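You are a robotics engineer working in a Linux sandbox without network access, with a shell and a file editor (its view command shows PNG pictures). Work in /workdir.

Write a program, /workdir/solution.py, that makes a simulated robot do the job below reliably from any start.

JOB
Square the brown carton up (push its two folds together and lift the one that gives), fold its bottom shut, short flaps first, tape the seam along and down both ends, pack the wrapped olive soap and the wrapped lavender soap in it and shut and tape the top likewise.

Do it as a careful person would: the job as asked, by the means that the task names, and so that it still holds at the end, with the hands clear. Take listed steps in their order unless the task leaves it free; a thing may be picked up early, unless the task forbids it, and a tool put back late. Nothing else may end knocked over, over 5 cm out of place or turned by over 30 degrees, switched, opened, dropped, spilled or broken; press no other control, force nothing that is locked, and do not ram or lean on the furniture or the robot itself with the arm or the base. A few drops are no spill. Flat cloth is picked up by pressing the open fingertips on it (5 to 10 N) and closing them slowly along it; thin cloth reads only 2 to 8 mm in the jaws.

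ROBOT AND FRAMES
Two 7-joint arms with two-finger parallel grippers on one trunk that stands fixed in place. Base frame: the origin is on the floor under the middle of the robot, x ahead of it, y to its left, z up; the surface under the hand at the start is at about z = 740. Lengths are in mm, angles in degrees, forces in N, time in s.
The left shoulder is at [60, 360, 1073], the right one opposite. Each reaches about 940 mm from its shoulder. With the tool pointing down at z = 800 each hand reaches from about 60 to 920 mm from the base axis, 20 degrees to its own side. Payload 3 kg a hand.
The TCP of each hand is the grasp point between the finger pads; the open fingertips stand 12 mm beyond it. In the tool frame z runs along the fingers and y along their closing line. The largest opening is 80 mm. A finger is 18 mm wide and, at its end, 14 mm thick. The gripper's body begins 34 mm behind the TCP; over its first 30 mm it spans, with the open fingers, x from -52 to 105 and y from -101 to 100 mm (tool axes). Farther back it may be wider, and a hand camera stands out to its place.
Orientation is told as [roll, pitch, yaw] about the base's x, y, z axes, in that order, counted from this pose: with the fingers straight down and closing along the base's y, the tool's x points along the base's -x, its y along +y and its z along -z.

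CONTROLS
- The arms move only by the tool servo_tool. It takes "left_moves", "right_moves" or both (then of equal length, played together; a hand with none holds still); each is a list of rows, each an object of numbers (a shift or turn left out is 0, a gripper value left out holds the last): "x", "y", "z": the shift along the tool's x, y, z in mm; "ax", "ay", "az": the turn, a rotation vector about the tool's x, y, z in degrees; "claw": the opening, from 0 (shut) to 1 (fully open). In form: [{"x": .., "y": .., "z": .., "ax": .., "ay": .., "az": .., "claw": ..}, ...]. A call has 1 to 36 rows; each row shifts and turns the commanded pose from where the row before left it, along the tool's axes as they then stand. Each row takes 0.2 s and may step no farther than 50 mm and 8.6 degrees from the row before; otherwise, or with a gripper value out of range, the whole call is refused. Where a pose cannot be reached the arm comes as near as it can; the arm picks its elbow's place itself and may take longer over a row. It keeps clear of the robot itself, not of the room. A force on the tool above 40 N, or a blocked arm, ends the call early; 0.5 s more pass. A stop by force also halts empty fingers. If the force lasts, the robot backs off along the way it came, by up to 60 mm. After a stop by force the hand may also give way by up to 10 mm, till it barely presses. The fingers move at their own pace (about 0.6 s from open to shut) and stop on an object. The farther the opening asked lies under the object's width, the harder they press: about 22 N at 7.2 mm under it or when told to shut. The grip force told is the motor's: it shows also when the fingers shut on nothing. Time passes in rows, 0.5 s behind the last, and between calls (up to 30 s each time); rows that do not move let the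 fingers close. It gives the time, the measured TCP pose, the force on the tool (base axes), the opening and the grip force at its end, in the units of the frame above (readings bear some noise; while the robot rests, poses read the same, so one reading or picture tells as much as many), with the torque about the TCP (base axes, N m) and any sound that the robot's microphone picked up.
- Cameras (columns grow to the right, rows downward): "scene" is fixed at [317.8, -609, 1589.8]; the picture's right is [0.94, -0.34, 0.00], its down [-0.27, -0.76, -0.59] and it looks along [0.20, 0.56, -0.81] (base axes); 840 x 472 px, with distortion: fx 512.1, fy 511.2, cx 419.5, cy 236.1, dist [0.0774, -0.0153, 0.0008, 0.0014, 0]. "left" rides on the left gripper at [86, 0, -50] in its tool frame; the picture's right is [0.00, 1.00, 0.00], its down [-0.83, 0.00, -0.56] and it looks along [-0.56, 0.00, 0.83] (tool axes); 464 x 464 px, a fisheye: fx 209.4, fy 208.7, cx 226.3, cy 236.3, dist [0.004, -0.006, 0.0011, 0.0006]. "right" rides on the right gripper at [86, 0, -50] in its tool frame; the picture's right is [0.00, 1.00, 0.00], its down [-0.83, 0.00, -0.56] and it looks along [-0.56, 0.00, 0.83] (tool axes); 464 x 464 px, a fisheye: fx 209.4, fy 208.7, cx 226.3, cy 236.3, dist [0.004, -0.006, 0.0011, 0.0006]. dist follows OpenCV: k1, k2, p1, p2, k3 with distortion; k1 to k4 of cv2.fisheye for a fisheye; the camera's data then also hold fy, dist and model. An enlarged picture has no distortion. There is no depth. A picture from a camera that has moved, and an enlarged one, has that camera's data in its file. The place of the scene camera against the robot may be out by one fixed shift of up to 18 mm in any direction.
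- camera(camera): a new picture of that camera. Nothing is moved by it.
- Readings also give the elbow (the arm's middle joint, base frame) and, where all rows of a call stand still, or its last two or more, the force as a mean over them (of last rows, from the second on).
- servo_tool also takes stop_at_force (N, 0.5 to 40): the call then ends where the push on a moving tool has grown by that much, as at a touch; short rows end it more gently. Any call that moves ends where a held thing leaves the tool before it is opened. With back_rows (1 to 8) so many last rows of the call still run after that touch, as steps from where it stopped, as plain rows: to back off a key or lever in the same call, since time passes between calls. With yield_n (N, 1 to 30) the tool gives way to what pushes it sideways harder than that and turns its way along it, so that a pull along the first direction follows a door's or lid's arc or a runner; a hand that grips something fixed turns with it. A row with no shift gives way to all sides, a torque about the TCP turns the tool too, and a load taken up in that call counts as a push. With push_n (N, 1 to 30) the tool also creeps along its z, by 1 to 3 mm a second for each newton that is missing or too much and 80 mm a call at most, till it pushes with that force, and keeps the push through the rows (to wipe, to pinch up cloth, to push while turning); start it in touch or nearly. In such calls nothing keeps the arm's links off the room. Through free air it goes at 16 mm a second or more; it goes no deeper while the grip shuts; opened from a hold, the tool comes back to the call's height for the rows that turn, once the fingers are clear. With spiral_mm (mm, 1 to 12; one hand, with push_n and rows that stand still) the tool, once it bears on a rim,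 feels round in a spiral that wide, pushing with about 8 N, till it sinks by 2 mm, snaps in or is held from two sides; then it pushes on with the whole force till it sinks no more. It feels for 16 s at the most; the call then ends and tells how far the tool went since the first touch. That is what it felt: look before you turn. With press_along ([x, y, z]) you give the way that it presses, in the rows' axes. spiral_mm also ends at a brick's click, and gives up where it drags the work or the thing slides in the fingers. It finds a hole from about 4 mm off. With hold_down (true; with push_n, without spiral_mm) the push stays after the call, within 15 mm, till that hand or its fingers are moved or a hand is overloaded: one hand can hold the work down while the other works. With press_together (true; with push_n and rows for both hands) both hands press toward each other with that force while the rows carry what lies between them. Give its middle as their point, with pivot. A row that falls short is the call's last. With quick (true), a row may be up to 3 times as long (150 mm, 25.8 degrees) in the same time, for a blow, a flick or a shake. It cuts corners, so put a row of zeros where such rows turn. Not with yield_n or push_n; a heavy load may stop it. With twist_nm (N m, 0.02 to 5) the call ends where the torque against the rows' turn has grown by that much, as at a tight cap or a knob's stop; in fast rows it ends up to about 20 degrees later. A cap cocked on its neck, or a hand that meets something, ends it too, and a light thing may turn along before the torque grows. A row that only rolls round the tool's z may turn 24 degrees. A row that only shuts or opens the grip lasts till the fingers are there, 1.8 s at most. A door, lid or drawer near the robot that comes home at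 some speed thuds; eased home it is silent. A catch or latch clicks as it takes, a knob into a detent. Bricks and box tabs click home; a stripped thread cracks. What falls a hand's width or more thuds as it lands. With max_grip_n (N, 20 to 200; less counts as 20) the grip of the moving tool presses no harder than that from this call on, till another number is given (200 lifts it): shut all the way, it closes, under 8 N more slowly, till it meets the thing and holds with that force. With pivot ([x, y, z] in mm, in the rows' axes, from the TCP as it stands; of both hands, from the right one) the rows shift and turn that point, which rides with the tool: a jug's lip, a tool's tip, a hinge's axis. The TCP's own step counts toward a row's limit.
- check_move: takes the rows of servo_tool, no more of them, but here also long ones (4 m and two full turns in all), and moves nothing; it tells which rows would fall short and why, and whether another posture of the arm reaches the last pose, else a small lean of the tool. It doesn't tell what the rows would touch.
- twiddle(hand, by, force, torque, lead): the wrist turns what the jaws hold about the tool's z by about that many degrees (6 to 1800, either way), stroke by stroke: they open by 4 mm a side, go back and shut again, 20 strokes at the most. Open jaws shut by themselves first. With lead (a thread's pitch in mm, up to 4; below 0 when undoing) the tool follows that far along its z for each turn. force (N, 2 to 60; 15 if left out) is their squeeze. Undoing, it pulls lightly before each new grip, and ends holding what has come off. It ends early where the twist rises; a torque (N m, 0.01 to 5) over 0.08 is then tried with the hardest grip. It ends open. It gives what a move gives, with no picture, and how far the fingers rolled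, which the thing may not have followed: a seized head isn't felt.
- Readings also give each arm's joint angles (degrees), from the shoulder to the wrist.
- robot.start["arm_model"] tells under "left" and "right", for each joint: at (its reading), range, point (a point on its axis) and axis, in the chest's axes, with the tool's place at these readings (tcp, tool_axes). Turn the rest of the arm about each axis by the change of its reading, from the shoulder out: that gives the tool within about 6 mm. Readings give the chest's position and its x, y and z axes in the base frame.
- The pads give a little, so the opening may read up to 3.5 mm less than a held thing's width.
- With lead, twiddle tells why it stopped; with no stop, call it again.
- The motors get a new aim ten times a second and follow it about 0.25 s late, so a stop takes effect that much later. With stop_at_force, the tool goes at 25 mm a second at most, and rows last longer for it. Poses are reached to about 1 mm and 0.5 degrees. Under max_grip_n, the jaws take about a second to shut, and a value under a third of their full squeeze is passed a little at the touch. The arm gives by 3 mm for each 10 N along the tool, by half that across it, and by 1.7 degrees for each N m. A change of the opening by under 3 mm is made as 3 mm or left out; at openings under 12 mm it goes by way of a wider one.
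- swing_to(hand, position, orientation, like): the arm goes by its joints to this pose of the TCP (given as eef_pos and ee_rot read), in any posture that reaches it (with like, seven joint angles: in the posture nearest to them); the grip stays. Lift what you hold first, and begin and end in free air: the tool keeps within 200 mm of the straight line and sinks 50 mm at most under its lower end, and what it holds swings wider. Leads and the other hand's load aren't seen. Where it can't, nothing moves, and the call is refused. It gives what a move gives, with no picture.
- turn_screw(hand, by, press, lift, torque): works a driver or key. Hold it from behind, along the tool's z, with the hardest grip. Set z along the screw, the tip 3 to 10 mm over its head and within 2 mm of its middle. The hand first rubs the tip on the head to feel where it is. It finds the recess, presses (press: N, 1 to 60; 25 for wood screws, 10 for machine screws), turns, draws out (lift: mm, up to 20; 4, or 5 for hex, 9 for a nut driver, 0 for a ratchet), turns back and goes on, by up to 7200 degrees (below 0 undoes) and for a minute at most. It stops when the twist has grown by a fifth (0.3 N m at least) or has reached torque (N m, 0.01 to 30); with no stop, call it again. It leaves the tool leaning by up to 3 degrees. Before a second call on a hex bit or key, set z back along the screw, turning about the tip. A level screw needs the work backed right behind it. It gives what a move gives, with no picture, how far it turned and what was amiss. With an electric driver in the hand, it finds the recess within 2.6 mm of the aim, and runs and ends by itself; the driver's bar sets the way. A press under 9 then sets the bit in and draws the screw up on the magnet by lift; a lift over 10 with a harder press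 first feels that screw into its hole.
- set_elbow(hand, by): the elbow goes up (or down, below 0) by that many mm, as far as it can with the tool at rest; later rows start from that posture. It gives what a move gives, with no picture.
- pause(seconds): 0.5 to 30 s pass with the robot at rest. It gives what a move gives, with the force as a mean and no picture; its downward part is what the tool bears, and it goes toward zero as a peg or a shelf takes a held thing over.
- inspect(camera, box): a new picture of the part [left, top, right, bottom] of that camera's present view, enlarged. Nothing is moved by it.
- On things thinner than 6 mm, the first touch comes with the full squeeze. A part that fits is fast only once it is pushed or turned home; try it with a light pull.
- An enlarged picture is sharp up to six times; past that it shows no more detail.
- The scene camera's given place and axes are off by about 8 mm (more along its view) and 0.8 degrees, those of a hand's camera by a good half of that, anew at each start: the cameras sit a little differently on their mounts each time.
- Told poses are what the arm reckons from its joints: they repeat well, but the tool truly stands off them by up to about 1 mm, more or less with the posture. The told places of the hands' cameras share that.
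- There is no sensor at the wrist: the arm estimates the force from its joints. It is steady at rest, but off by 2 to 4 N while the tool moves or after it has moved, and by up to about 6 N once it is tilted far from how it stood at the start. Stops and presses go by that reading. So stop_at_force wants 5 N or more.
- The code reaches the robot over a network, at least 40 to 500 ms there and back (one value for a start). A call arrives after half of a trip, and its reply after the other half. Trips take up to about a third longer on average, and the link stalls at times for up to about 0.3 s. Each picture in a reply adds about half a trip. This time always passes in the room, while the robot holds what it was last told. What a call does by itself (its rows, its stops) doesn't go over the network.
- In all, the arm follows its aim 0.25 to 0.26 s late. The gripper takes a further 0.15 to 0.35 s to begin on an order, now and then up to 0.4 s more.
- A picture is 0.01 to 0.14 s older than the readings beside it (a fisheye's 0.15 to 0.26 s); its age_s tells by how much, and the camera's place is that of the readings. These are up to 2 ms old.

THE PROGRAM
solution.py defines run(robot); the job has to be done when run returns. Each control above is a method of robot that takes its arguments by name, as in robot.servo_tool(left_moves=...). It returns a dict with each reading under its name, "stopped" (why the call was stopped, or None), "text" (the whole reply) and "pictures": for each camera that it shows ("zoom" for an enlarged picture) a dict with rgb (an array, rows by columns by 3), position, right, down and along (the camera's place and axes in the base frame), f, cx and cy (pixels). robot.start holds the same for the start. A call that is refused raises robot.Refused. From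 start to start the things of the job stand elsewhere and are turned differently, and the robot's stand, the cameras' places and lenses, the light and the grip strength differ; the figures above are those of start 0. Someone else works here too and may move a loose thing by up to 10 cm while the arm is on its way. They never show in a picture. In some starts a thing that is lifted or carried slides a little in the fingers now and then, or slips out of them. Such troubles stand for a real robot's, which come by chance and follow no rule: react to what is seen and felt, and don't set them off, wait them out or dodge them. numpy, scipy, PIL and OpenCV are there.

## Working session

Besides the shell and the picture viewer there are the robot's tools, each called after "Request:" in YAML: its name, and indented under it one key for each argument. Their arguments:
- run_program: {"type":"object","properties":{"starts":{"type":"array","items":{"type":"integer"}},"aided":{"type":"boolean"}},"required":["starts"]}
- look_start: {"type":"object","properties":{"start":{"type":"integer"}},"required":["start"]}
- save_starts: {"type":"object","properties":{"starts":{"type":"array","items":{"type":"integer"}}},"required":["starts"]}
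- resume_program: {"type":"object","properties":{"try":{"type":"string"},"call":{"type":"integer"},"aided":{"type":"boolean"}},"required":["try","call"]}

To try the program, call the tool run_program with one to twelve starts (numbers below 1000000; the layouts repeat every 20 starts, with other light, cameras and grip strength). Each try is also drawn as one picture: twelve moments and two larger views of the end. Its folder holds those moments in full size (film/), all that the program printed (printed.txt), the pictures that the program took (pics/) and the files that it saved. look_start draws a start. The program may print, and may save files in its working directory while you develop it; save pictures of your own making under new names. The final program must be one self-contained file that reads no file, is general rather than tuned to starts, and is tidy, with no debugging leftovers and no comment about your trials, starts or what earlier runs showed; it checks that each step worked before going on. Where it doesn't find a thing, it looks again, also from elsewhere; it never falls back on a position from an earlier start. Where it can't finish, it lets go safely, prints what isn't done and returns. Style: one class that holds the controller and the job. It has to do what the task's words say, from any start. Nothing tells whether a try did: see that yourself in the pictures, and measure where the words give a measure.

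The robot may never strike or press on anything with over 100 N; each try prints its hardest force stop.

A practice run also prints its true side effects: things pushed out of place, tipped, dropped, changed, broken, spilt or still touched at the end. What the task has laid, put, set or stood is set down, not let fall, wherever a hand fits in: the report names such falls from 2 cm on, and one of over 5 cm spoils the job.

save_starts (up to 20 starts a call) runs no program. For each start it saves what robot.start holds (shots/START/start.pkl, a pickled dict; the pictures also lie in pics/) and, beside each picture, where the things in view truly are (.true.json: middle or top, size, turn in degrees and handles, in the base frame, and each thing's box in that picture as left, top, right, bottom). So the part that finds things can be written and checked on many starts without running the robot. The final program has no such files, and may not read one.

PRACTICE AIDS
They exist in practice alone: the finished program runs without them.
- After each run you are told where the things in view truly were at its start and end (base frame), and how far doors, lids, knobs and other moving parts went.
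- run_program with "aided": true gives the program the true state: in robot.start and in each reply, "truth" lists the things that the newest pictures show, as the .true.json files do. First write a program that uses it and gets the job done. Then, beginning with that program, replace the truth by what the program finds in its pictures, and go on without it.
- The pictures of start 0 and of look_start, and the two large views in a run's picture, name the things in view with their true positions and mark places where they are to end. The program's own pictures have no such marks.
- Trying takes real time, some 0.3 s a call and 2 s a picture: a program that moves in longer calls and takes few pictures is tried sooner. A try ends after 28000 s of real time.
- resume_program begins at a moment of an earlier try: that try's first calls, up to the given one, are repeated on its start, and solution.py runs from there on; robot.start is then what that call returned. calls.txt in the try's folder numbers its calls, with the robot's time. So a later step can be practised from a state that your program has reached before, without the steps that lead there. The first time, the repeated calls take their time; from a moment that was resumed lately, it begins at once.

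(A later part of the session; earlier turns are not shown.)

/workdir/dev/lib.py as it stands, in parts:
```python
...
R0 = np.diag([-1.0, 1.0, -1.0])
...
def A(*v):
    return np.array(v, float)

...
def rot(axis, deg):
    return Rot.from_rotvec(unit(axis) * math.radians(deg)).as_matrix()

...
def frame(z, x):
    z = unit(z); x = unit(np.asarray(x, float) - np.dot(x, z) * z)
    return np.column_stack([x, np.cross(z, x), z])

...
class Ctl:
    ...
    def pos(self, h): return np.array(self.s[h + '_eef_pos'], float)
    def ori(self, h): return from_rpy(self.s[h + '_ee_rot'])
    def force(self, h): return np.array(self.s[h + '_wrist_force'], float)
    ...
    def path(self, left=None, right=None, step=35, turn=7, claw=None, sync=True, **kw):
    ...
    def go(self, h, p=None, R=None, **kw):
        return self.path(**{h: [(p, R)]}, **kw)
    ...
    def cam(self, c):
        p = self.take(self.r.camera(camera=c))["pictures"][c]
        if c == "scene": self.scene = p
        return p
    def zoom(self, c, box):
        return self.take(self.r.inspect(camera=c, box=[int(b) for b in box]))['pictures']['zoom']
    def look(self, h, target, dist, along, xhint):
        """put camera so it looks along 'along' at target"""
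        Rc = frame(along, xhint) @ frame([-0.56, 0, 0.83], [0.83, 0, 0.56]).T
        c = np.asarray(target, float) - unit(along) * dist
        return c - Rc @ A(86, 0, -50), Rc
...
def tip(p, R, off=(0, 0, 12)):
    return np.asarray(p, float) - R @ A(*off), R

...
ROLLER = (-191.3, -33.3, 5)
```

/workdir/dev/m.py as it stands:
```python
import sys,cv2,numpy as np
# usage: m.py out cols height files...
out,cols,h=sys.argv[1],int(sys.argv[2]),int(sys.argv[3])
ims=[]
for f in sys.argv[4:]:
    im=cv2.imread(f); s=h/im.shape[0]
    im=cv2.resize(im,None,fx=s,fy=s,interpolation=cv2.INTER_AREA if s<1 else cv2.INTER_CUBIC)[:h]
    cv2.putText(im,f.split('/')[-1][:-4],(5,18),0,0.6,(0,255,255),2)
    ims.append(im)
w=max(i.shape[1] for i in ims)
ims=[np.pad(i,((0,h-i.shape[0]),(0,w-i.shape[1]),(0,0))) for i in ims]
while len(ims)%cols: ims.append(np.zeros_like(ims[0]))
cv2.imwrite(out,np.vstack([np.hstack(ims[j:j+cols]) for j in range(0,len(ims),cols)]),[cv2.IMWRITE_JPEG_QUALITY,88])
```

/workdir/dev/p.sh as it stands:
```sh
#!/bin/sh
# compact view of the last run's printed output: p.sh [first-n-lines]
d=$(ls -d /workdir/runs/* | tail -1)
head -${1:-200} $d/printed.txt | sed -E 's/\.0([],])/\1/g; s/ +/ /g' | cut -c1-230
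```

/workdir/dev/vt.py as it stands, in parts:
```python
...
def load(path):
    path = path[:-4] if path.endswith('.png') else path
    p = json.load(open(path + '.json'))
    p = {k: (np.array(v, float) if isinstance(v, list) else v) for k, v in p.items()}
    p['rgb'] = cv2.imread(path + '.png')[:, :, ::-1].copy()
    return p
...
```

View /workdir/tmp/a.jpg

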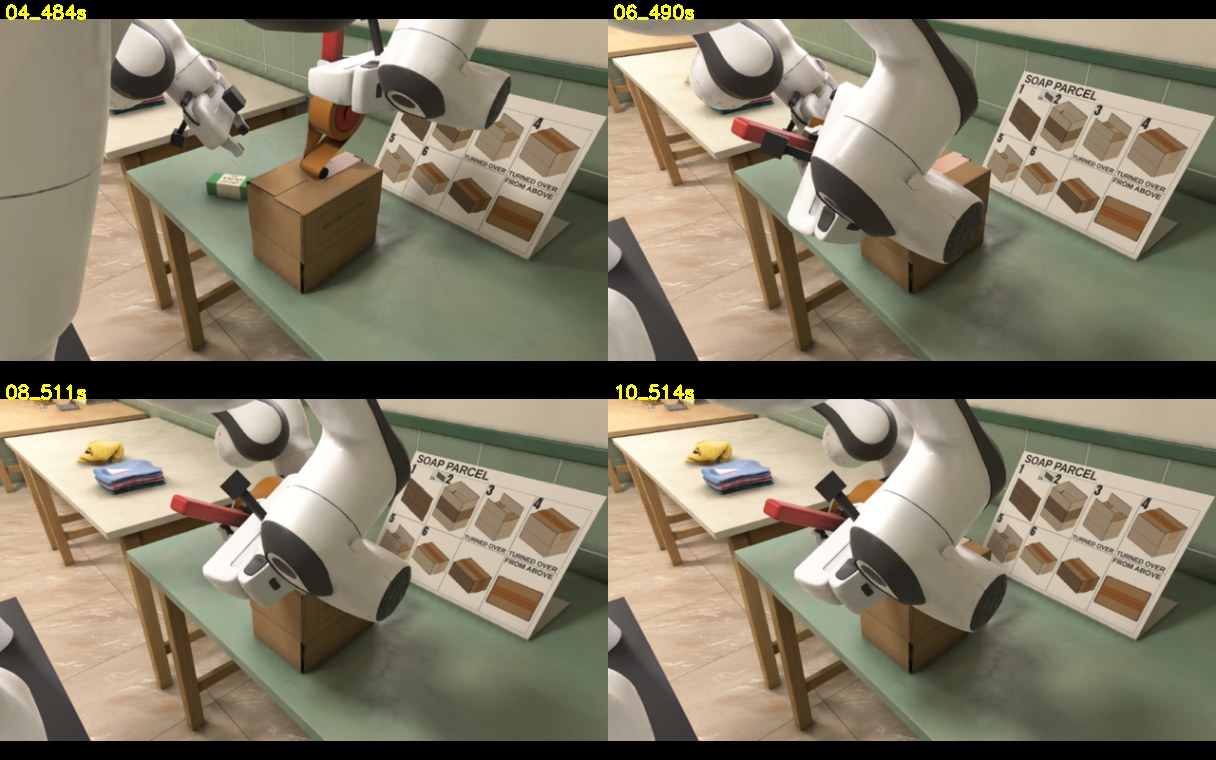

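Request:
resume_program:
  try: "022_start3"
  call: 262
  aided: true

```text
start 3: the program ran to its end; ended at 504 s after 15 calls; force stops 0; side effects: parcel front bottom is still touched; parcel gun is still touched; picture: runs/024_start3/film.png
truly, at the start (base frame, mm): brown carton middle [635.0, -75.0, 742.0], turned -90.0 degrees; wrapped olive soap middle [596.0, 251.0, 760.0], turned 125.0 degrees; brown carton inside top [590.0, -75.0, 818.0], turned -90.0 degrees; wrapped lavender soap middle [749.0, 149.0, 760.0], turned -112.0 degrees; brown carton back bottom flap middle [546.0, -225.0, 751.0], turned to 0.0 degrees (shut 90.0, open 0.0); brown carton back wall middle [635.0, -225.0, 751.0], turned to 178.0 degrees (shut 90.0, open 0.0); brown carton right bottom flap middle [550.0, -260.0, 744.0], turned to -0.0 degrees (shut 90.0, open 0.0); brown carton right wall middle [635.0, -260.0, 744.0], turned to 2.0 degrees (shut 90.0, open 0.0); brown carton front bottom flap middle [546.0, -75.0, 742.0], turned to 0.0 degrees (shut 90.0, open 0.0); brown carton back top flap middle [724.0, -225.0, 751.0], turned to 0.0 degrees (shut 90.0, open 0.0); brown carton left bottom flap middle [550.0, -40.0, 748.0], turned to 0.0 degrees (shut 90.0, open 0.0); brown carton left wall middle [635.0, -40.0, 748.0], turned to 2.0 degrees (shut 90.0, open 0.0); brown carton right top flap middle [720.0, -260.0, 744.0], turned to -0.0 degrees (shut 90.0, open 0.0); brown carton front top flap middle [724.0, -75.0, 742.0], turned to 0.0 degrees (shut 90.0, open 0.0); brown carton left top flap middle [720.0, -40.0, 748.0], turned to 0.0 degrees (shut 90.0, open 0.0); red tape gun middle [689.0, -486.0, 769.0], turned 10.0 degrees
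truly, at the end (base frame, mm): brown carton middle [604.0, 23.0, 866.0], turned -175.0 degrees; wrapped olive soap middle [596.0, 251.0, 760.0], turned 125.0 degrees; brown carton inside top [610.0, -54.0, 911.0], turned -175.0 degrees; wrapped lavender soap middle [749.0, 149.0, 760.0], turned -112.0 degrees; brown carton left bottom flap middle [680.0, -47.0, 913.0], turned to 90.1 degrees (shut 90.0, open 0.0); brown carton front bottom flap middle [607.0, -15.0, 917.0], turned to 90.3 degrees (shut 90.0, open 0.0); red tape gun middle [402.0, -67.0, 1019.0], turned 6.0 degrees; brown carton left wall middle [718.0, -45.0, 866.0], turned to 87.4 degrees (shut 90.0, open 0.0); brown carton back bottom flap middle [606.0, -93.0, 917.0], turned to 90.3 degrees (shut 90.0, open 0.0); brown carton right bottom flap middle [533.0, -62.0, 913.0], turned to 90.0 degrees (shut 90.0, open 0.0); brown carton back wall middle [610.0, -131.0, 866.0], turned to 92.6 degrees (shut 90.0, open 0.0); brown carton right wall middle [495.0, -63.0, 866.0], turned to 87.4 degrees (shut 90.0, open 0.0); brown carton back top flap middle [609.0, -131.0, 778.0], turned to 0.6 degrees (shut 90.0, open 0.0); brown carton right top flap middle [495.0, -63.0, 781.0], turned to -0.0 degrees (shut 90.0, open 0.0); leaflet middle [994.0, -150.0, 873.0], turned -90.0 degrees
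truly, parts that move: brown carton back bottom flap turns from 90 (shut) to 0 (open) degrees: 0 at the start, 0 to 90.3 on the way, 90.3 at the end; brown carton back wall turns from 90 (shut) to 0 (open) degrees: 178 at the start, 92.6 to 178 on the way, 92.6 at the end; brown carton right bottom flap turns from 90 (shut) to 0 (open) degrees: -0 at the start, -0 to 90 on the way, 90 at the end; brown carton right wall turns from 90 (shut) to 0 (open) degrees: 2 at the start, 2 to 87.4 on the way, 87.4 at the end; brown carton front bottom flap turns from 90 (shut) to 0 (open) degrees: 0 at the start, 0 to 90.3 on the way, 90.3 at the end; brown carton back top flap turns from 90 (shut) to 0 (open) degrees: 0 at the start, 0 to 0.7 on the way, 0.6 at the end; brown carton left bottom flap turns from 90 (shut) to 0 (open) degrees: 0 at the start, 0 to 90.1 on the way, 90.1 at the end; brown carton left wall turns from 90 (shut) to 0 (open) degrees: 2 at the start, 2 to 87.4 on the way, 87.4 at the end
start roller [-0.1 -0.5 14. ] F [ 0.6 -2.   4.8] T [0.4, 0.2, -0.26] w 21.9 28.2 ctr [-50.2  17.2   4.9] hdl [42.8  0.7  1.2]
   >> heard: rip
top roller [-45.4   0.2  12. ] F [ 0.  -1.6  6.7] T [0.65, -0.53, -0.28] w 22.3 27.6 ctr [-49.5  18.1   5.1] hdl [43.1 -1.   0.9]
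   >> heard: rip, rip
top roller [-97.1   0.1  10.2] F [ 1.3 -1.2  0.3] T [0.46, -0.3, -0.16] w 22.3 28.0 ctr [-49.7  18.5   4.8] hdl [43.  -0.2  1.9]
corner roller [-115.5    0.3    4.5] F [-1.8 -1.3  5.4] T [0.35, -0.72, -0.31] w 23.0 28.4 ctr [-48.7  20.2   5.1] hdl [43.2 -2.5  2.3]
z-15 roller [-114.3    1.2  -11.6] F [-0.6 -1.   6.2] T [0.37, -1.02, -0.17] w 24.8 27.8 ctr [-46.   25.    4.4] hdl [43.7 -6.4  1.1]
   >> heard: rip
z-35 roller [-113.1    0.9  -30.7] F [-2.2 -1.4  7.4] T [0.3, -1.16, -0.17] w 27.6 28.2 ctr [-42.6  29.5   4.9] hdl [ 43.1 -11.8   1.7]
```

```bash
cd /workdir
cat > dev/e1.py <<'EOF'
def run(robot):
    c = Ctl(robot)
    O, K = A(606.5, -53, 917), rot(Z, 4)
    def gun(e, z, phi): return tip(O + K @ A(e, 0, z), K @ rot(Y, -phi) @ frame(Y, Z), ROLLER)
    def say(tag):
        c.truth = {}; c.cam('right'); g = c.truth['red tape gun']; R = c.ori('right'); p = c.pos('right')
        a, b = np.array(g['centre']), np.array(g['handles'][0]); d = R.T @ (a - b); turn = math.degrees(math.atan2(d[1], -d[0])) - 10.1
        roll = a + R @ rot(Z, -turn) @ A(-141.3, -50.3, 0)
        print(tag, 'nom', K.T @ (p + R @ ROLLER - O), 'true', K.T @ (roll - O), f'turn {turn:.1f}', 'F', c.force('right'), 'T', c.s['right_torque'], 'w', c.s['right_width'])
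    p = c.pos('left')
    c.path(left=[(p + Z * 25, None), (p + A(-30, 120, 60), None)], step=12)
    c.go('right', *gun(0, 11, 0))
    c.path(right=[gun(-30, 11, 10), gun(-100, 11, 10)], sync=False, step=15); say('top')
    c.path(right=[gun(-100, 11.5, p) for p in range(15, 61, 5)], sync=False, step=20); say('leant')
    RL = K @ rot(Z, -90) @ rot(Y, -25) @ R0
    c.path(left=[tip(O + K @ A(55, 130, 70), RL), tip(O + K @ A(55, 45, 40), RL)])
    c.path(left=[tip(O + K @ A(55, 45, -1), RL)], step=6)
    c.path(right=[gun(-116, 11.5, 60), gun(-124, 9, 60), gun(-129, 2, 60), gun(-127, -4, 60)], sync=False, step=6); say('corner')
    c.go('right', *gun(-120, -5, 60), sync=False, step=5); say('in')
    for z in (-25, -55):
        c.go('right', *gun(-120, z, 60), sync=False, step=5); say(f'z{z}')
    for phi in (50, 42, 36, 30, 24):
        c.go('right', *gun(-120 - max(0, 28.5 * math.sin(math.radians(66 - phi)) - 12), -55, phi), sync=False, step=8); say(f'phi{phi}')
    c.go('right', *gun(-150, -55, 24), step=5); say('off')
    c.go('right', *gun(-170, -55, 24), step=5); say('off')
    c.go('left', c.pos('left') + A(0, 80, 80))
    c.go('left', *c.look('left', O + A(-125, -8, -30), 220, (0.35, -1, -0.45), -Z)); c.cam('left'); c.zoom('left', [126, 136, 326, 336])
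EOF
cat dev/lib.py dev/e1.py > solution.py
```

```text
(no output)
```

Request:
resume_program:
  try: "022_start3"
  call: 262
  aided: true

```text
start 3: the program ran to its end; ended at 527 s after 34 calls; force stops 0; side effects: parcel gun is still touched; picture: runs/025_start3/film.png
truly, at the start (base frame, mm): brown carton middle [635.0, -75.0, 742.0], turned -90.0 degrees; wrapped olive soap middle [596.0, 251.0, 760.0], turned 125.0 degrees; brown carton inside top [590.0, -75.0, 818.0], turned -90.0 degrees; wrapped lavender soap middle [749.0, 149.0, 760.0], turned -112.0 degrees; brown carton back bottom flap middle [546.0, -225.0, 751.0], turned to 0.0 degrees (shut 90.0, open 0.0); brown carton back wall middle [635.0, -225.0, 751.0], turned to 178.0 degrees (shut 90.0, open 0.0); brown carton right bottom flap middle [550.0, -260.0, 744.0], turned to -0.0 degrees (shut 90.0, open 0.0); brown carton right wall middle [635.0, -260.0, 744.0], turned to 2.0 degrees (shut 90.0, open 0.0); brown carton front bottom flap middle [546.0, -75.0, 742.0], turned to 0.0 degrees (shut 90.0, open 0.0); brown carton back top flap middle [724.0, -225.0, 751.0], turned to 0.0 degrees (shut 90.0, open 0.0); brown carton left bottom flap middle [550.0, -40.0, 748.0], turned to 0.0 degrees (shut 90.0, open 0.0); brown carton left wall middle [635.0, -40.0, 748.0], turned to 2.0 degrees (shut 90.0, open 0.0); brown carton right top flap middle [720.0, -260.0, 744.0], turned to -0.0 degrees (shut 90.0, open 0.0); brown carton front top flap middle [724.0, -75.0, 742.0], turned to 0.0 degrees (shut 90.0, open 0.0); brown carton left top flap middle [720.0, -40.0, 748.0], turned to 0.0 degrees (shut 90.0, open 0.0); red tape gun middle [689.0, -486.0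, 769.0], turned 10.0 degrees
truly, at the end (base frame, mm): brown carton middle [605.0, 26.0, 866.0], turned -174.0 degrees; wrapped olive soap middle [596.0, 251.0, 760.0], turned 125.0 degrees; brown carton inside top [613.0, -50.0, 911.0], turned -174.0 degrees; wrapped lavender soap middle [749.0, 149.0, 760.0], turned -112.0 degrees; red tape gun middle [426.0, -67.0, 1011.0], turned 5.0 degrees; brown carton right bottom flap middle [537.0, -61.0, 913.0], turned to 90.0 degrees (shut 90.0, open 0.0); brown carton right wall middle [499.0, -63.0, 866.0], turned to 87.5 degrees (shut 90.0, open 0.0); brown carton front bottom flap middle [609.0, -12.0, 917.0], turned to 90.3 degrees (shut 90.0, open 0.0); brown carton back bottom flap middle [611.0, -90.0, 917.0], turned to 90.2 degrees (shut 90.0, open 0.0); brown carton right top flap middle [499.0, -63.0, 782.0], turned to -0.0 degrees (shut 90.0, open 0.0); brown carton front top flap middle [605.0, 25.0, 778.0], turned to 1.9 degrees (shut 90.0, open 0.0); brown carton back wall middle [616.0, -127.0, 866.0], turned to 92.5 degrees (shut 90.0, open 0.0); brown carton left wall middle [721.0, -39.0, 866.0], turned to 87.5 degrees (shut 90.0, open 0.0); brown carton back top flap middle [616.0, -127.0, 778.0], turned to 0.4 degrees (shut 90.0, open 0.0)
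truly, parts that move: brown carton back bottom flap turns from 90 (shut) to 0 (open) degrees: 0 at the start, 0 to 90.4 on the way, 90.2 at the end; brown carton back wall turns from 90 (shut) to 0 (open) degrees: 178 at the start, 92.5 to 178 on the way, 92.5 at the end; brown carton right bottom flap turns from 90 (shut) to 0 (open) degrees: -0 at the start, -0 to 90.1 on the way, 90 at the end; brown carton right wall turns from 90 (shut) to 0 (open) degrees: 2 at the start, 2 to 87.5 on the way, 87.5 at the end; brown carton front bottom flap turns from 90 (shut) to 0 (open) degrees: 0 at the start, 0 to 90.3 on the way, 90.3 at the end; brown carton back top flap turns from 90 (shut) to 0 (open) degrees: 0 at the start, 0 to 1.2 on the way, 0.4 at the end; brown carton left bottom flap turns from 90 (shut) to 0 (open) degrees: 0 at the start, 0 to 90.1 on the way, 90 at the end; brown carton left wall turns from 90 (shut) to 0 (open) degrees: 2 at the start, 2 to 87.5 on the way, 87.5 at the end
   >> heard: rip, rip
top nom [-95.5   0.3  13.7] true [-93.    0.9  13.4] turn 0.7 F [ 2.1 -2.3 16.1] T [0.53, -0.26, -0.25] w 21.9
leant nom [-97.    0.1  11.9] true [-95.5   0.3  13.5] turn 0.5 F [-0.2 -0.7  3.5] T [0.26, -0.73, -0.38] w 22.1
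corner nom [-126.6    0.7   -8.9] true [-126.4    0.4   -8.9] turn 0.0 F [-1.4 -1.6 -2.2] T [0.2, 0.43, -0.24] w 22.1
   >> heard: rip
in nom [-122.7    0.8  -13.6] true [-123.     1.   -14.1] turn -0.3 F [-5.  -1.4 -2.4] T [0.31, 0.94, -0.31] w 22.1
   >> heard: rip
z-25 nom [-122.2    1.2  -32.2] true [-124.1    1.   -35. ] turn -1.0 F [-5.6 -2.2 -1.8] T [0.17, 0.76, -0.33] w 22.1
   >> heard: rip
z-55 nom [-122.1    0.7  -62. ] true [-124.2    0.   -65. ] turn -1.1 F [-4.6 -1.1 -2.4] T [0.42, 0.7, -0.34] w 22.3
phi50 nom [-120.9   -0.   -61.5] true [-123.8    0.1  -64.5] turn -1.3 F [-4.  -1.1 -2.5] T [0.29, 0.78, -0.37] w 22.3
   >> heard: snap
phi42 nom [-121.8   -0.2  -60.3] true [-125.2    0.   -63.4] turn -1.5 F [-6.7 -0.8 -4.1] T [0.48, 0.7, -0.51] w 22.3
phi36 nom [-124.4    0.2  -59.2] true [-126.    -0.   -60.6] turn -0.7 F [-10.2  -2.9   0.4] T [0.26, 0.69, -0.68] w 22.3
phi30 nom [-127.6    0.9  -57.5] true [-132.5   -0.2  -60.3] turn -1.7 F [-13.8  -1.5   5.4] T [0.27, 0.73, -0.61] w 22.5
phi24 nom [-130.6    2.6  -56.2] true [-146.4    0.5  -59. ] turn -4.8 F [-15.2  -0.7  10.3] T [0.45, 0.74, -0.51] w 23.5
off nom [-145.1   -1.7  -58.6] true [-147.    -3.   -59.6] turn -0.8 F [ 0.  -1.2 -4.1] T [0.63, 0.29, -0.21] w 22.1
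off nom [-169.5    0.1  -54.5] true [-170.    -1.6  -55.6] turn -0.4 F [ 0.  -0.8 -3.9] T [0.53, 0.27, -0.13] w 22.1
```

```bash
cd /workdir && dev/p.sh 5; python3 dev/m.py tmp/a.jpg 2 500 $(ls runs/025_start3/pics/*.png | tail -2)
```

```text
 >> heard: rip, rip
top nom [-95.5 0.3 13.7] true [-93. 0.9 13.4] turn 0.7 F [ 2.1 -2.3 16.1] T [0.53, -0.26, -0.25] w 21.9
leant nom [-97. 0.1 11.9] true [-95.5 0.3 13.5] turn 0.5 F [-0.2 -0.7 3.5] T [0.26, -0.73, -0.38] w 22.1
corner nom [-126.6 0.7 -8.9] true [-126.4 0.4 -8.9] turn 0.0 F [-1.4 -1.6 -2.2] T [0.2, 0.43, -0.24] w 22.1
 >> heard: rip
```

View /workdir/tmp/a.jpg

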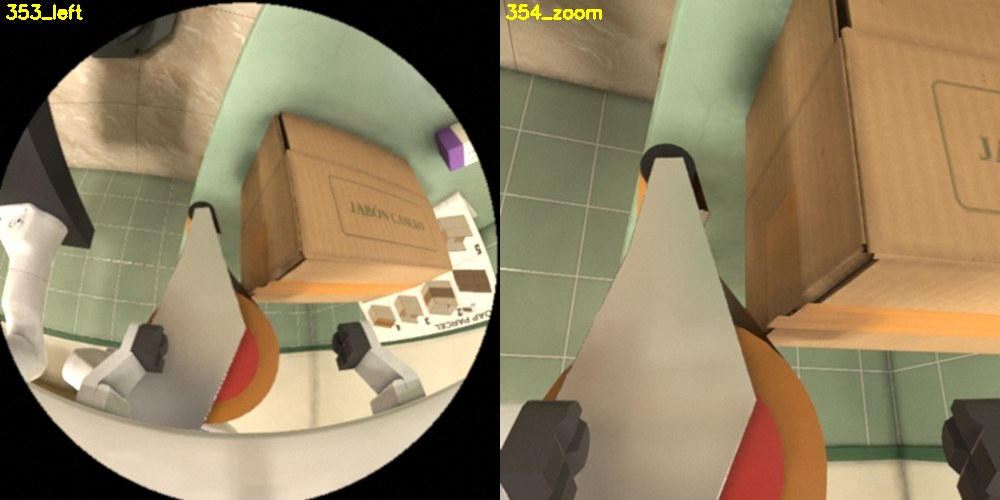

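```bash
cd /workdir
cat > dev/kin2.py <<'EOF'
import pickle, numpy as np
_s = pickle.load(open('/workdir/shots/0/start.pkl', 'rb'))
def rotm(ax, ang):
    K = np.array([[0, -ax[2], ax[1]], [ax[2], 0, -ax[0]], [-ax[1], ax[0], 0]])
    return np.eye(3) + np.sin(ang)[:, None, None] * K + (1 - np.cos(ang))[:, None, None] * (K @ K)
class Arm:
    """batched FK / IK"""
    def __init__(s, hand, start=_s):
        m = start['arm_model'][hand]; s.at = np.array(m['at']); s.rng = np.array(m['range'])
        c = np.array(start['chest position'])
        s.pt = np.array(m['point']) + c; s.ax = np.array(m['axis']); s.tcp = np.array(m['tcp']) + c; s.R = np.array(m['tool_axes']).T
        s.ax /= np.linalg.norm(s.ax, axis=1, keepdims=True)
    def fk(s, q):
        n = len(q); R = np.tile(np.eye(3), (n, 1, 1)); t = np.zeros((n, 3)); P = []; Ax = []
        for i in range(7):
            J = rotm(s.ax[i], np.radians(q[:, i] - s.at[i]))
            P.append(R @ s.pt[i] + t); Ax.append(R @ s.ax[i])
            t = t + np.einsum('nij,nj->ni', R, s.pt[i] - J @ s.pt[i]); R = R @ J
        return R @ s.tcp + t, R @ s.R, np.stack(P, 1), np.stack(Ax, 1)
    def err(s, q, p, R):
        x, Q, P, Ax = s.fk(q); D = R @ Q.transpose(0, 2, 1)
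        v = np.stack([D[:, 2, 1] - D[:, 1, 2], D[:, 0, 2] - D[:, 2, 0], D[:, 1, 0] - D[:, 0, 1]], 1) / 2
        sn = np.linalg.norm(v, axis=1, keepdims=True) + 1e-12; an = np.arctan2(sn, (np.trace(D, axis1=1, axis2=2)[:, None] - 1) / 2)
        return np.concatenate([(p - x) / 300, v / sn * an], 1), np.concatenate([np.cross(Ax, x[:, None] - P) / 300, Ax], 2).transpose(0, 2, 1), P
    def ik(s, p, R, q0, it=30, pull=0.15):
        q = np.array(q0, float)
        for k in range(it):
            e, J, P = s.err(q, p, R)
            Ji = J.transpose(0, 2, 1) @ np.linalg.inv(J @ J.transpose(0, 2, 1) + 1e-4 * np.eye(6))
            g = (np.exp(-(q - s.rng[:, 0]) / 12) - np.exp(-(s.rng[:, 1] - q) / 12)) * pull * (k < it - 4)
            dq = np.einsum('nij,nj->ni', Ji, e - np.einsum('nij,nj->ni', J, g)) + g
            dq *= np.minimum(1, 0.25 / (np.abs(dq).max(1, keepdims=True) + 1e-9))
            q = np.clip(q + np.degrees(dq), s.rng[:, 0], s.rng[:, 1])
        e, J, P = s.err(q, p, R)
        return q, np.linalg.norm(e, axis=1) * 300, P
    def margin(s, q): return np.minimum(q - s.rng[:, 0], s.rng[:, 1] - q)
EOF
cat > tmp/k2.py <<'EOF'
import sys; sys.path.insert(0,'dev')
from lib import *; from kin2 import *
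a = Arm('right')
xs = np.arange(440, 641, 40); ys = np.arange(-120, 201, 40)
C = np.array([(x, y, 0) for x in xs for y in ys], float)
path = [(150,-70,0),(125,-70,0),(125,0,0),(60,12,10),(0,12,10),(-50,12,20),(-100,12,40),(-115,12,52),(-128,0,53),(-125,-45,53),(-125,-85,53),(-125,-85,40),(-160,-85,40)]
for psi in (95, 85, 75, 65, 55, 45):
    K = rot(Z, psi - 90); worst = np.full(len(C), 99.); who = np.zeros(len(C), int)
    for top in (917, 845):
        q = np.tile(A(-4, 40, 21, 80, 77, 79, 60), (len(C), 1))
        for n, (e, z, phi) in enumerate(path):
            p, R = tip(K @ A(e, 0, z + top), K @ rot(Y, -phi) @ frame(Y, Z), ROLLER)
            q, er, P = a.ik(C + p, R, q, it=40 if n == 0 else 14, pull=0.05)
            m = a.margin(q); mm = np.where(er > 2, -1, m.min(1)); who = np.where(mm < worst, m.argmin(1) + 1, who); worst = np.minimum(worst, mm)
    print('psi', psi, ' y:', ys)
    for i, x in enumerate(xs): print('  ', x, ' '.join(f"{w:3.0f}/{j}" for w, j in zip(worst.reshape(len(xs), -1)[i], who.reshape(len(xs), -1)[i])))
EOF
python3 tmp/k2.py
```

```text
psi 95  y: [-120  -80  -40    0   40   80  120  160  200]
   440  -1/4  -1/4  -1/4  -1/4  -1/4   2/4   9/4  12/5  12/5
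   480  -1/4  -1/4  -1/4  -1/4  -1/4   5/4  12/4  19/4  18/5
   520  -1/4  -1/4  -1/4  -1/4   4/4  10/4  16/4  22/4  25/5
   560   0/4   1/4   2/4   6/4  10/4  15/4  20/4  27/4  18/2
   600   8/4   8/4   9/4  12/4  16/4  20/4  18/2  -1/2  -1/2
   640  15/4  15/4  16/4  14/2  -1/2  -1/2  -1/2  -1/2  -1/2
psi 85  y: [-120  -80  -40    0   40   80  120  160  200]
   440  -1/2  -1/4  -1/4  -1/4  -1/5  -1/5  -1/5  -1/5  -1/5
   480  -1/4  -1/4  -1/4  -1/4   5/4   5/5   3/5   2/5   1/5
   520  -1/4  -1/4  -1/4   2/4   8/4  12/5  10/5   9/5   7/5
   560  -1/4  -1/4   2/4   7/4  12/4  19/4  17/5  15/5  13/5
   600   2/4   4/4   8/4  12/4  17/4  23/4  23/5  21/5  19/5
   640   9/4  11/4  14/4  18/4  23/4  28/4  22/2  -1/2  -1/2
psi 75  y: [-120  -80  -40    0   40   80  120  160  200]
   440  -1/4  -1/4  -1/4  -1/5  -1/5  -1/5  -1/5  -1/5  -1/5
   480  -1/4  -1/4  -1/5  -1/5  -1/5  -1/5  -1/5  -1/5  -1/5
   520  -1/4  -1/4   2/5  -1/5  -1/5  -1/5  -1/5  -1/5  -1/5
   560  -1/4   1/4   7/4   7/5   4/5   2/5   0/5  -1/5  -1/5
   600   2/4   6/4  11/4  14/5  11/5   8/5   5/5   3/5   1/5
   640   8/4  12/4  17/4  20/5  16/5  14/5  11/5   9/5   6/5
psi 65  y: [-120  -80  -40    0   40   80  120  160  200]
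   440  -1/4  -1/5  -1/5  -1/5  -1/5  -1/5  -1/5  -1/5  -1/5
   480  -1/4  -1/5  -1/5  -1/5  -1/5  -1/5  -1/5  -1/5  -1/5
   520  -1/4  -1/5  -1/5  -1/5  -1/5  -1/5  -1/5  -1/5  -1/5
   560   1/5  -1/5  -1/5  -1/5  -1/5  -1/5  -1/5  -1/5  -1/5
   600   7/4   4/5   0/5  -1/5  -1/5  -1/5  -1/5  -1/5  -1/5
   640  13/4  10/5   6/5   2/5  -1/5  -1/5  -1/5  -1/5  -1/5
psi 55  y: [-120  -80  -40    0   40   80  120  160  200]
   440  -1/5  -1/5  -1/5  -1/5  -1/5  -1/5  -1/5  -1/5  -1/5
   480  -1/5  -1/5  -1/5  -1/5  -1/5  -1/5  -1/5  -1/5  -1/5
   520  -1/5  -1/5  -1/5  -1/5  -1/5  -1/5  -1/5  -1/5  -1/5
   560  -1/5  -1/5  -1/5  -1/5  -1/5  -1/5  -1/5  -1/5  -1/5
   600  -1/5  -1/5  -1/5  -1/5  -1/5  -1/5  -1/5  -1/5  -1/5
   640  -1/5  -1/5  -1/5  -1/5  -1/5  -1/5  -1/5  -1/5  -1/5
psi 45  y: [-120  -80  -40    0   40   80  120  160  200]
   440  -1/5  -1/5  -1/5  -1/5  -1/5  -1/5  -1/5  -1/5  -1/5
   480  -1/5  -1/5  -1/5  -1/5  -1/5  -1/5  -1/5  -1/5  -1/5
   520  -1/5  -1/5  -1/5  -1/5  -1/5  -1/5  -1/5  -1/5  -1/5
   560  -1/5  -1/5  -1/5  -1/5  -1/5  -1/5  -1/5  -1/5  -1/5
   600  -1/5  -1/5  -1/5  -1/5  -1/5  -1/5  -1/5  -1/5  -1/5
   640  -1/5  -1/5  -1/5  -1/5  -1/5  -1/5  -1/5  -1/5  -1/5
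```

```bash
cd /workdir; ls; ls dev tmp; cat dev/lib.py
```

```text
dev
pics
runs
shots
solution.py
start0
tmp
dev:
e1.py
f.py
kin.py
kin2.py
lib.py
m.py
p.sh
vt.py

tmp:
a.jpg
b.jpg
k1.py
k2.py
lay.png
lay.py
sc0.jpg
sc12.jpg
sc18.jpg
sc6.jpg
t.py
import math, time, json
import numpy as np
import cv2
from scipy.spatial.transform import Rotation as Rot

R0 = np.diag([-1.0, 1.0, -1.0])
X, Y, Z = np.eye(3)
np.set_printoptions(precision=1, suppress=True, linewidth=170)

def A(*v):
    return np.array(v, float)

def unit(v):
    v = np.asarray(v, float)
    return v / np.linalg.norm(v)

def rot(axis, deg):
    return Rot.from_rotvec(unit(axis) * math.radians(deg)).as_matrix()

def from_rpy(rpy):
    return Rot.from_euler('xyz', rpy, degrees=True).as_matrix() @ R0

def to_rpy(R):
    return Rot.from_matrix(R @ R0).as_euler('xyz', degrees=True)

def frame(z, x):
    z = unit(z); x = unit(np.asarray(x, float) - np.dot(x, z) * z)
    return np.column_stack([x, np.cross(z, x), z])

def down(yaw):
    return rot(Z, yaw) @ R0

class Ctl:
    def __init__(self, robot):
        self.r = robot
        self.s = dict(robot.start)
        self.truth = {}
        self.take(robot.start)
        self.cmd = {h: (self.pos(h), self.ori(h)) for h in ('left', 'right')}
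    def take(self, rep):
        self.s.update({k: v for k, v in rep.items()})
        for ln in rep.get('text', '').split('\n'):
            if ln and not ln.startswith(('clock', 'left_', 'right_', 'chest', 'left joints', 'right joints', 'stopped', 'taken', 'stops so far')) and 'times; it has' not in ln: print('   >>', ln[:200])
        t = rep.get('truth')
        if t:
            things = t['things'] if isinstance(t, dict) else t
            for x in things: self.truth[x['name']] = x
        return rep
    def pos(self, h): return np.array(self.s[h + '_eef_pos'], float)
    def ori(self, h): return from_rpy(self.s[h + '_ee_rot'])
    def force(self, h): return np.array(self.s[h + '_wrist_force'], float)
    def q(self, h): return np.array(self.s[h + '_joint angles'], float)
    def show(self, tag='', hands=('left', 'right')):
        for h in hands:
            print(f"[{self.s['clock']:.1f}] {tag} {h[0]} p", self.pos(h), 'r', np.array(self.s[h + '_ee_rot']), 'F', self.force(h), 'T', self.s[h + '_torque'], 'w', self.s[h + '_width'], 'q', self.q(h).round(), ('STOP' if self.s.get('stopped') else ''))
    def rows(self, h, poses, claw=None):
        p, R = self.cmd[h]; out = []
        for w in poses:
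            q, Q = w[0], w[1]
            d = R.T @ (q - p); a = Rot.from_matrix(R.T @ Q).as_rotvec(degrees=True)
            row = dict(zip(('x', 'y', 'z', 'ax', 'ay', 'az'), map(float, [*d, *a])))
            if claw is not None: row['claw'] = float(claw)
            out.append(row); p, R = q, Q
        return out
    def seg(self, a, b, n):
        rv = Rot.from_matrix(a[1].T @ b[1]).as_rotvec()
        return [(a[0] + (b[0] - a[0]) * k / n, a[1] @ Rot.from_rotvec(rv * k / n).as_matrix()) for k in range(1, n + 1)]
    def path(self, left=None, right=None, step=35, turn=7, claw=None, sync=True, **kw):
        ways = {h: w for h, w in (('left', left), ('right', right)) if w is not None}
        if sync:
            for h in ways: self.cmd[h] = (self.pos(h), self.ori(h))
        cur = dict(self.cmd); poses = {h: [] for h in ways}
        for i in range(len(next(iter(ways.values())))):
            n = 1; tgt = {}
            for h in ways:
                p, R = ways[h][i]
                tgt[h] = (cur[h][0] if p is None else np.asarray(p, float), cur[h][1] if R is None else R)
                n = max(n, math.ceil(np.linalg.norm(tgt[h][0] - cur[h][0]) / step), math.ceil(np.degrees(Rot.from_matrix(cur[h][1].T @ tgt[h][1]).magnitude()) / turn))
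            for h in ways:
                poses[h] += self.seg(cur[h], tgt[h], n); cur[h] = tgt[h]
        N = len(next(iter(poses.values())))
        for k in range(0, N, 36):
            args = {h + '_moves': self.rows(h, poses[h][k:k + 36], claw) for h in ways}
            rep = self.take(self.r.servo_tool(**args, **kw))
            for h in ways: self.cmd[h] = poses[h][k:k + 36][-1]
            if rep['stopped']:
                for h in ways: self.cmd[h] = (self.pos(h), self.ori(h))
                print('   stopped:', rep['stopped'][:90])
                break
        return rep
    def go(self, h, p=None, R=None, **kw):
        return self.path(**{h: [(p, R)]}, **kw)
    def grip(self, h, mm, **kw):
        return self.take(self.r.servo_tool(**{h + '_moves': [{'claw': mm / 80.0}] + [{}] * 2}, **kw))
    def cam(self, c):
        p = self.take(self.r.camera(camera=c))["pictures"][c]
        if c == "scene": self.scene = p
        return p
    def zoom(self, c, box):
        return self.take(self.r.inspect(camera=c, box=[int(b) for b in box]))['pictures']['zoom']
    def look(self, h, target, dist, along, xhint):
        """put camera so it looks along 'along' at target"""
        Rc = frame(along, xhint) @ frame([-0.56, 0, 0.83], [0.83, 0, 0.56]).T
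        c = np.asarray(target, float) - unit(along) * dist
        return c - Rc @ A(86, 0, -50), Rc
    def st(self, tag='', cam='scene'):
        self.truth = {}
        stopped = self.s.get('stopped'); self.cam(cam); T = self.truth; self.s['stopped'] = stopped
        g = lambda n: T.get('brown carton ' + n, {}).get('now', float('nan'))
        c = T.get('brown carton', {})
        s = f"[{self.s['clock']:.0f}] {tag}: C {c.get('centre')} yaw {c.get('yaw')} tilt {c.get('tilt')} in {T.get('brown carton inside', {}).get('top')} walls R{g('right wall'):.0f} B{g('back wall'):.0f} L{g('left wall'):.0f}"
        for e in ('bottom', 'top'):
            s += f" | {e} " + ' '.join(f"{w[0]}{g(w + ' ' + e + ' flap'):.0f}" for w in ('left', 'right', 'front', 'back'))
        print(s, '| F', self.force('left'), self.force('right'))
        return T

def tip(p, R, off=(0, 0, 12)):
    return np.asarray(p, float) - R @ A(*off), R

def proj(p, P):
    d = np.asarray(P, float) - p['position']
    v = np.array([d @ p['right'], d @ p['down'], d @ p['along']])
    if p.get('model') == 'fisheye':
        u, _ = cv2.fisheye.projectPoints(v.reshape(1, 1, 3), np.zeros(3), np.zeros(3), np.array([[p['f'], 0, p['cx']], [0, p['fy'], p['cy']], [0, 0, 1.0]]), np.array(p['dist'], float))
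    else:
        u, _ = cv2.projectPoints(v.reshape(1, 1, 3), np.zeros(3), np.zeros(3), np.array([[p['f'], 0, p['cx']], [0, p.get('fy', p['f']), p['cy']], [0, 0, 1.0]]), np.array(p.get('dist', [0, 0, 0, 0, 0]), float))
    return u.ravel()

def scene_zoom(c, P, half=70):
    u = proj(c.scene, P)
    return c.zoom('scene', [max(0, u[0] - half * 1.77), max(0, u[1] - half), min(840, u[0] + half * 1.77), min(472, u[1] + half)])

def gun_state(c, tag, cam='right'):
    c.truth = {}; c.cam(cam); g = c.truth.get('red tape gun')
    if g:
        R = c.ori('right'); p = c.pos('right')
        print(tag, 'centre', R.T @ (g['centre'] - p), 'handle', R.T @ (g['handles'][0] - p), 'F', c.force('right'), 'T', c.s['right_torque'], 'w', c.s['right_width'], [k for k in c.truth if 'tape' in k and 'gun' not in k])

def box_frame(T, z):
    c = T['brown carton']; yaw = (c['yaw'] + 90) % 180 - 90
    P = [np.array(T['brown carton ' + w + ' wall']['centre']) for w in ('left', 'right') if 'brown carton ' + w + ' wall' in T]
    O = A(*T['brown carton inside']['top'][:2], z)
    if len(P) == 2: O[:2] = ((P[0] + P[1]) / 2)[:2]
    return O, rot(Z, yaw)
ROLLER = (-191.3, -33.3, 5)
```

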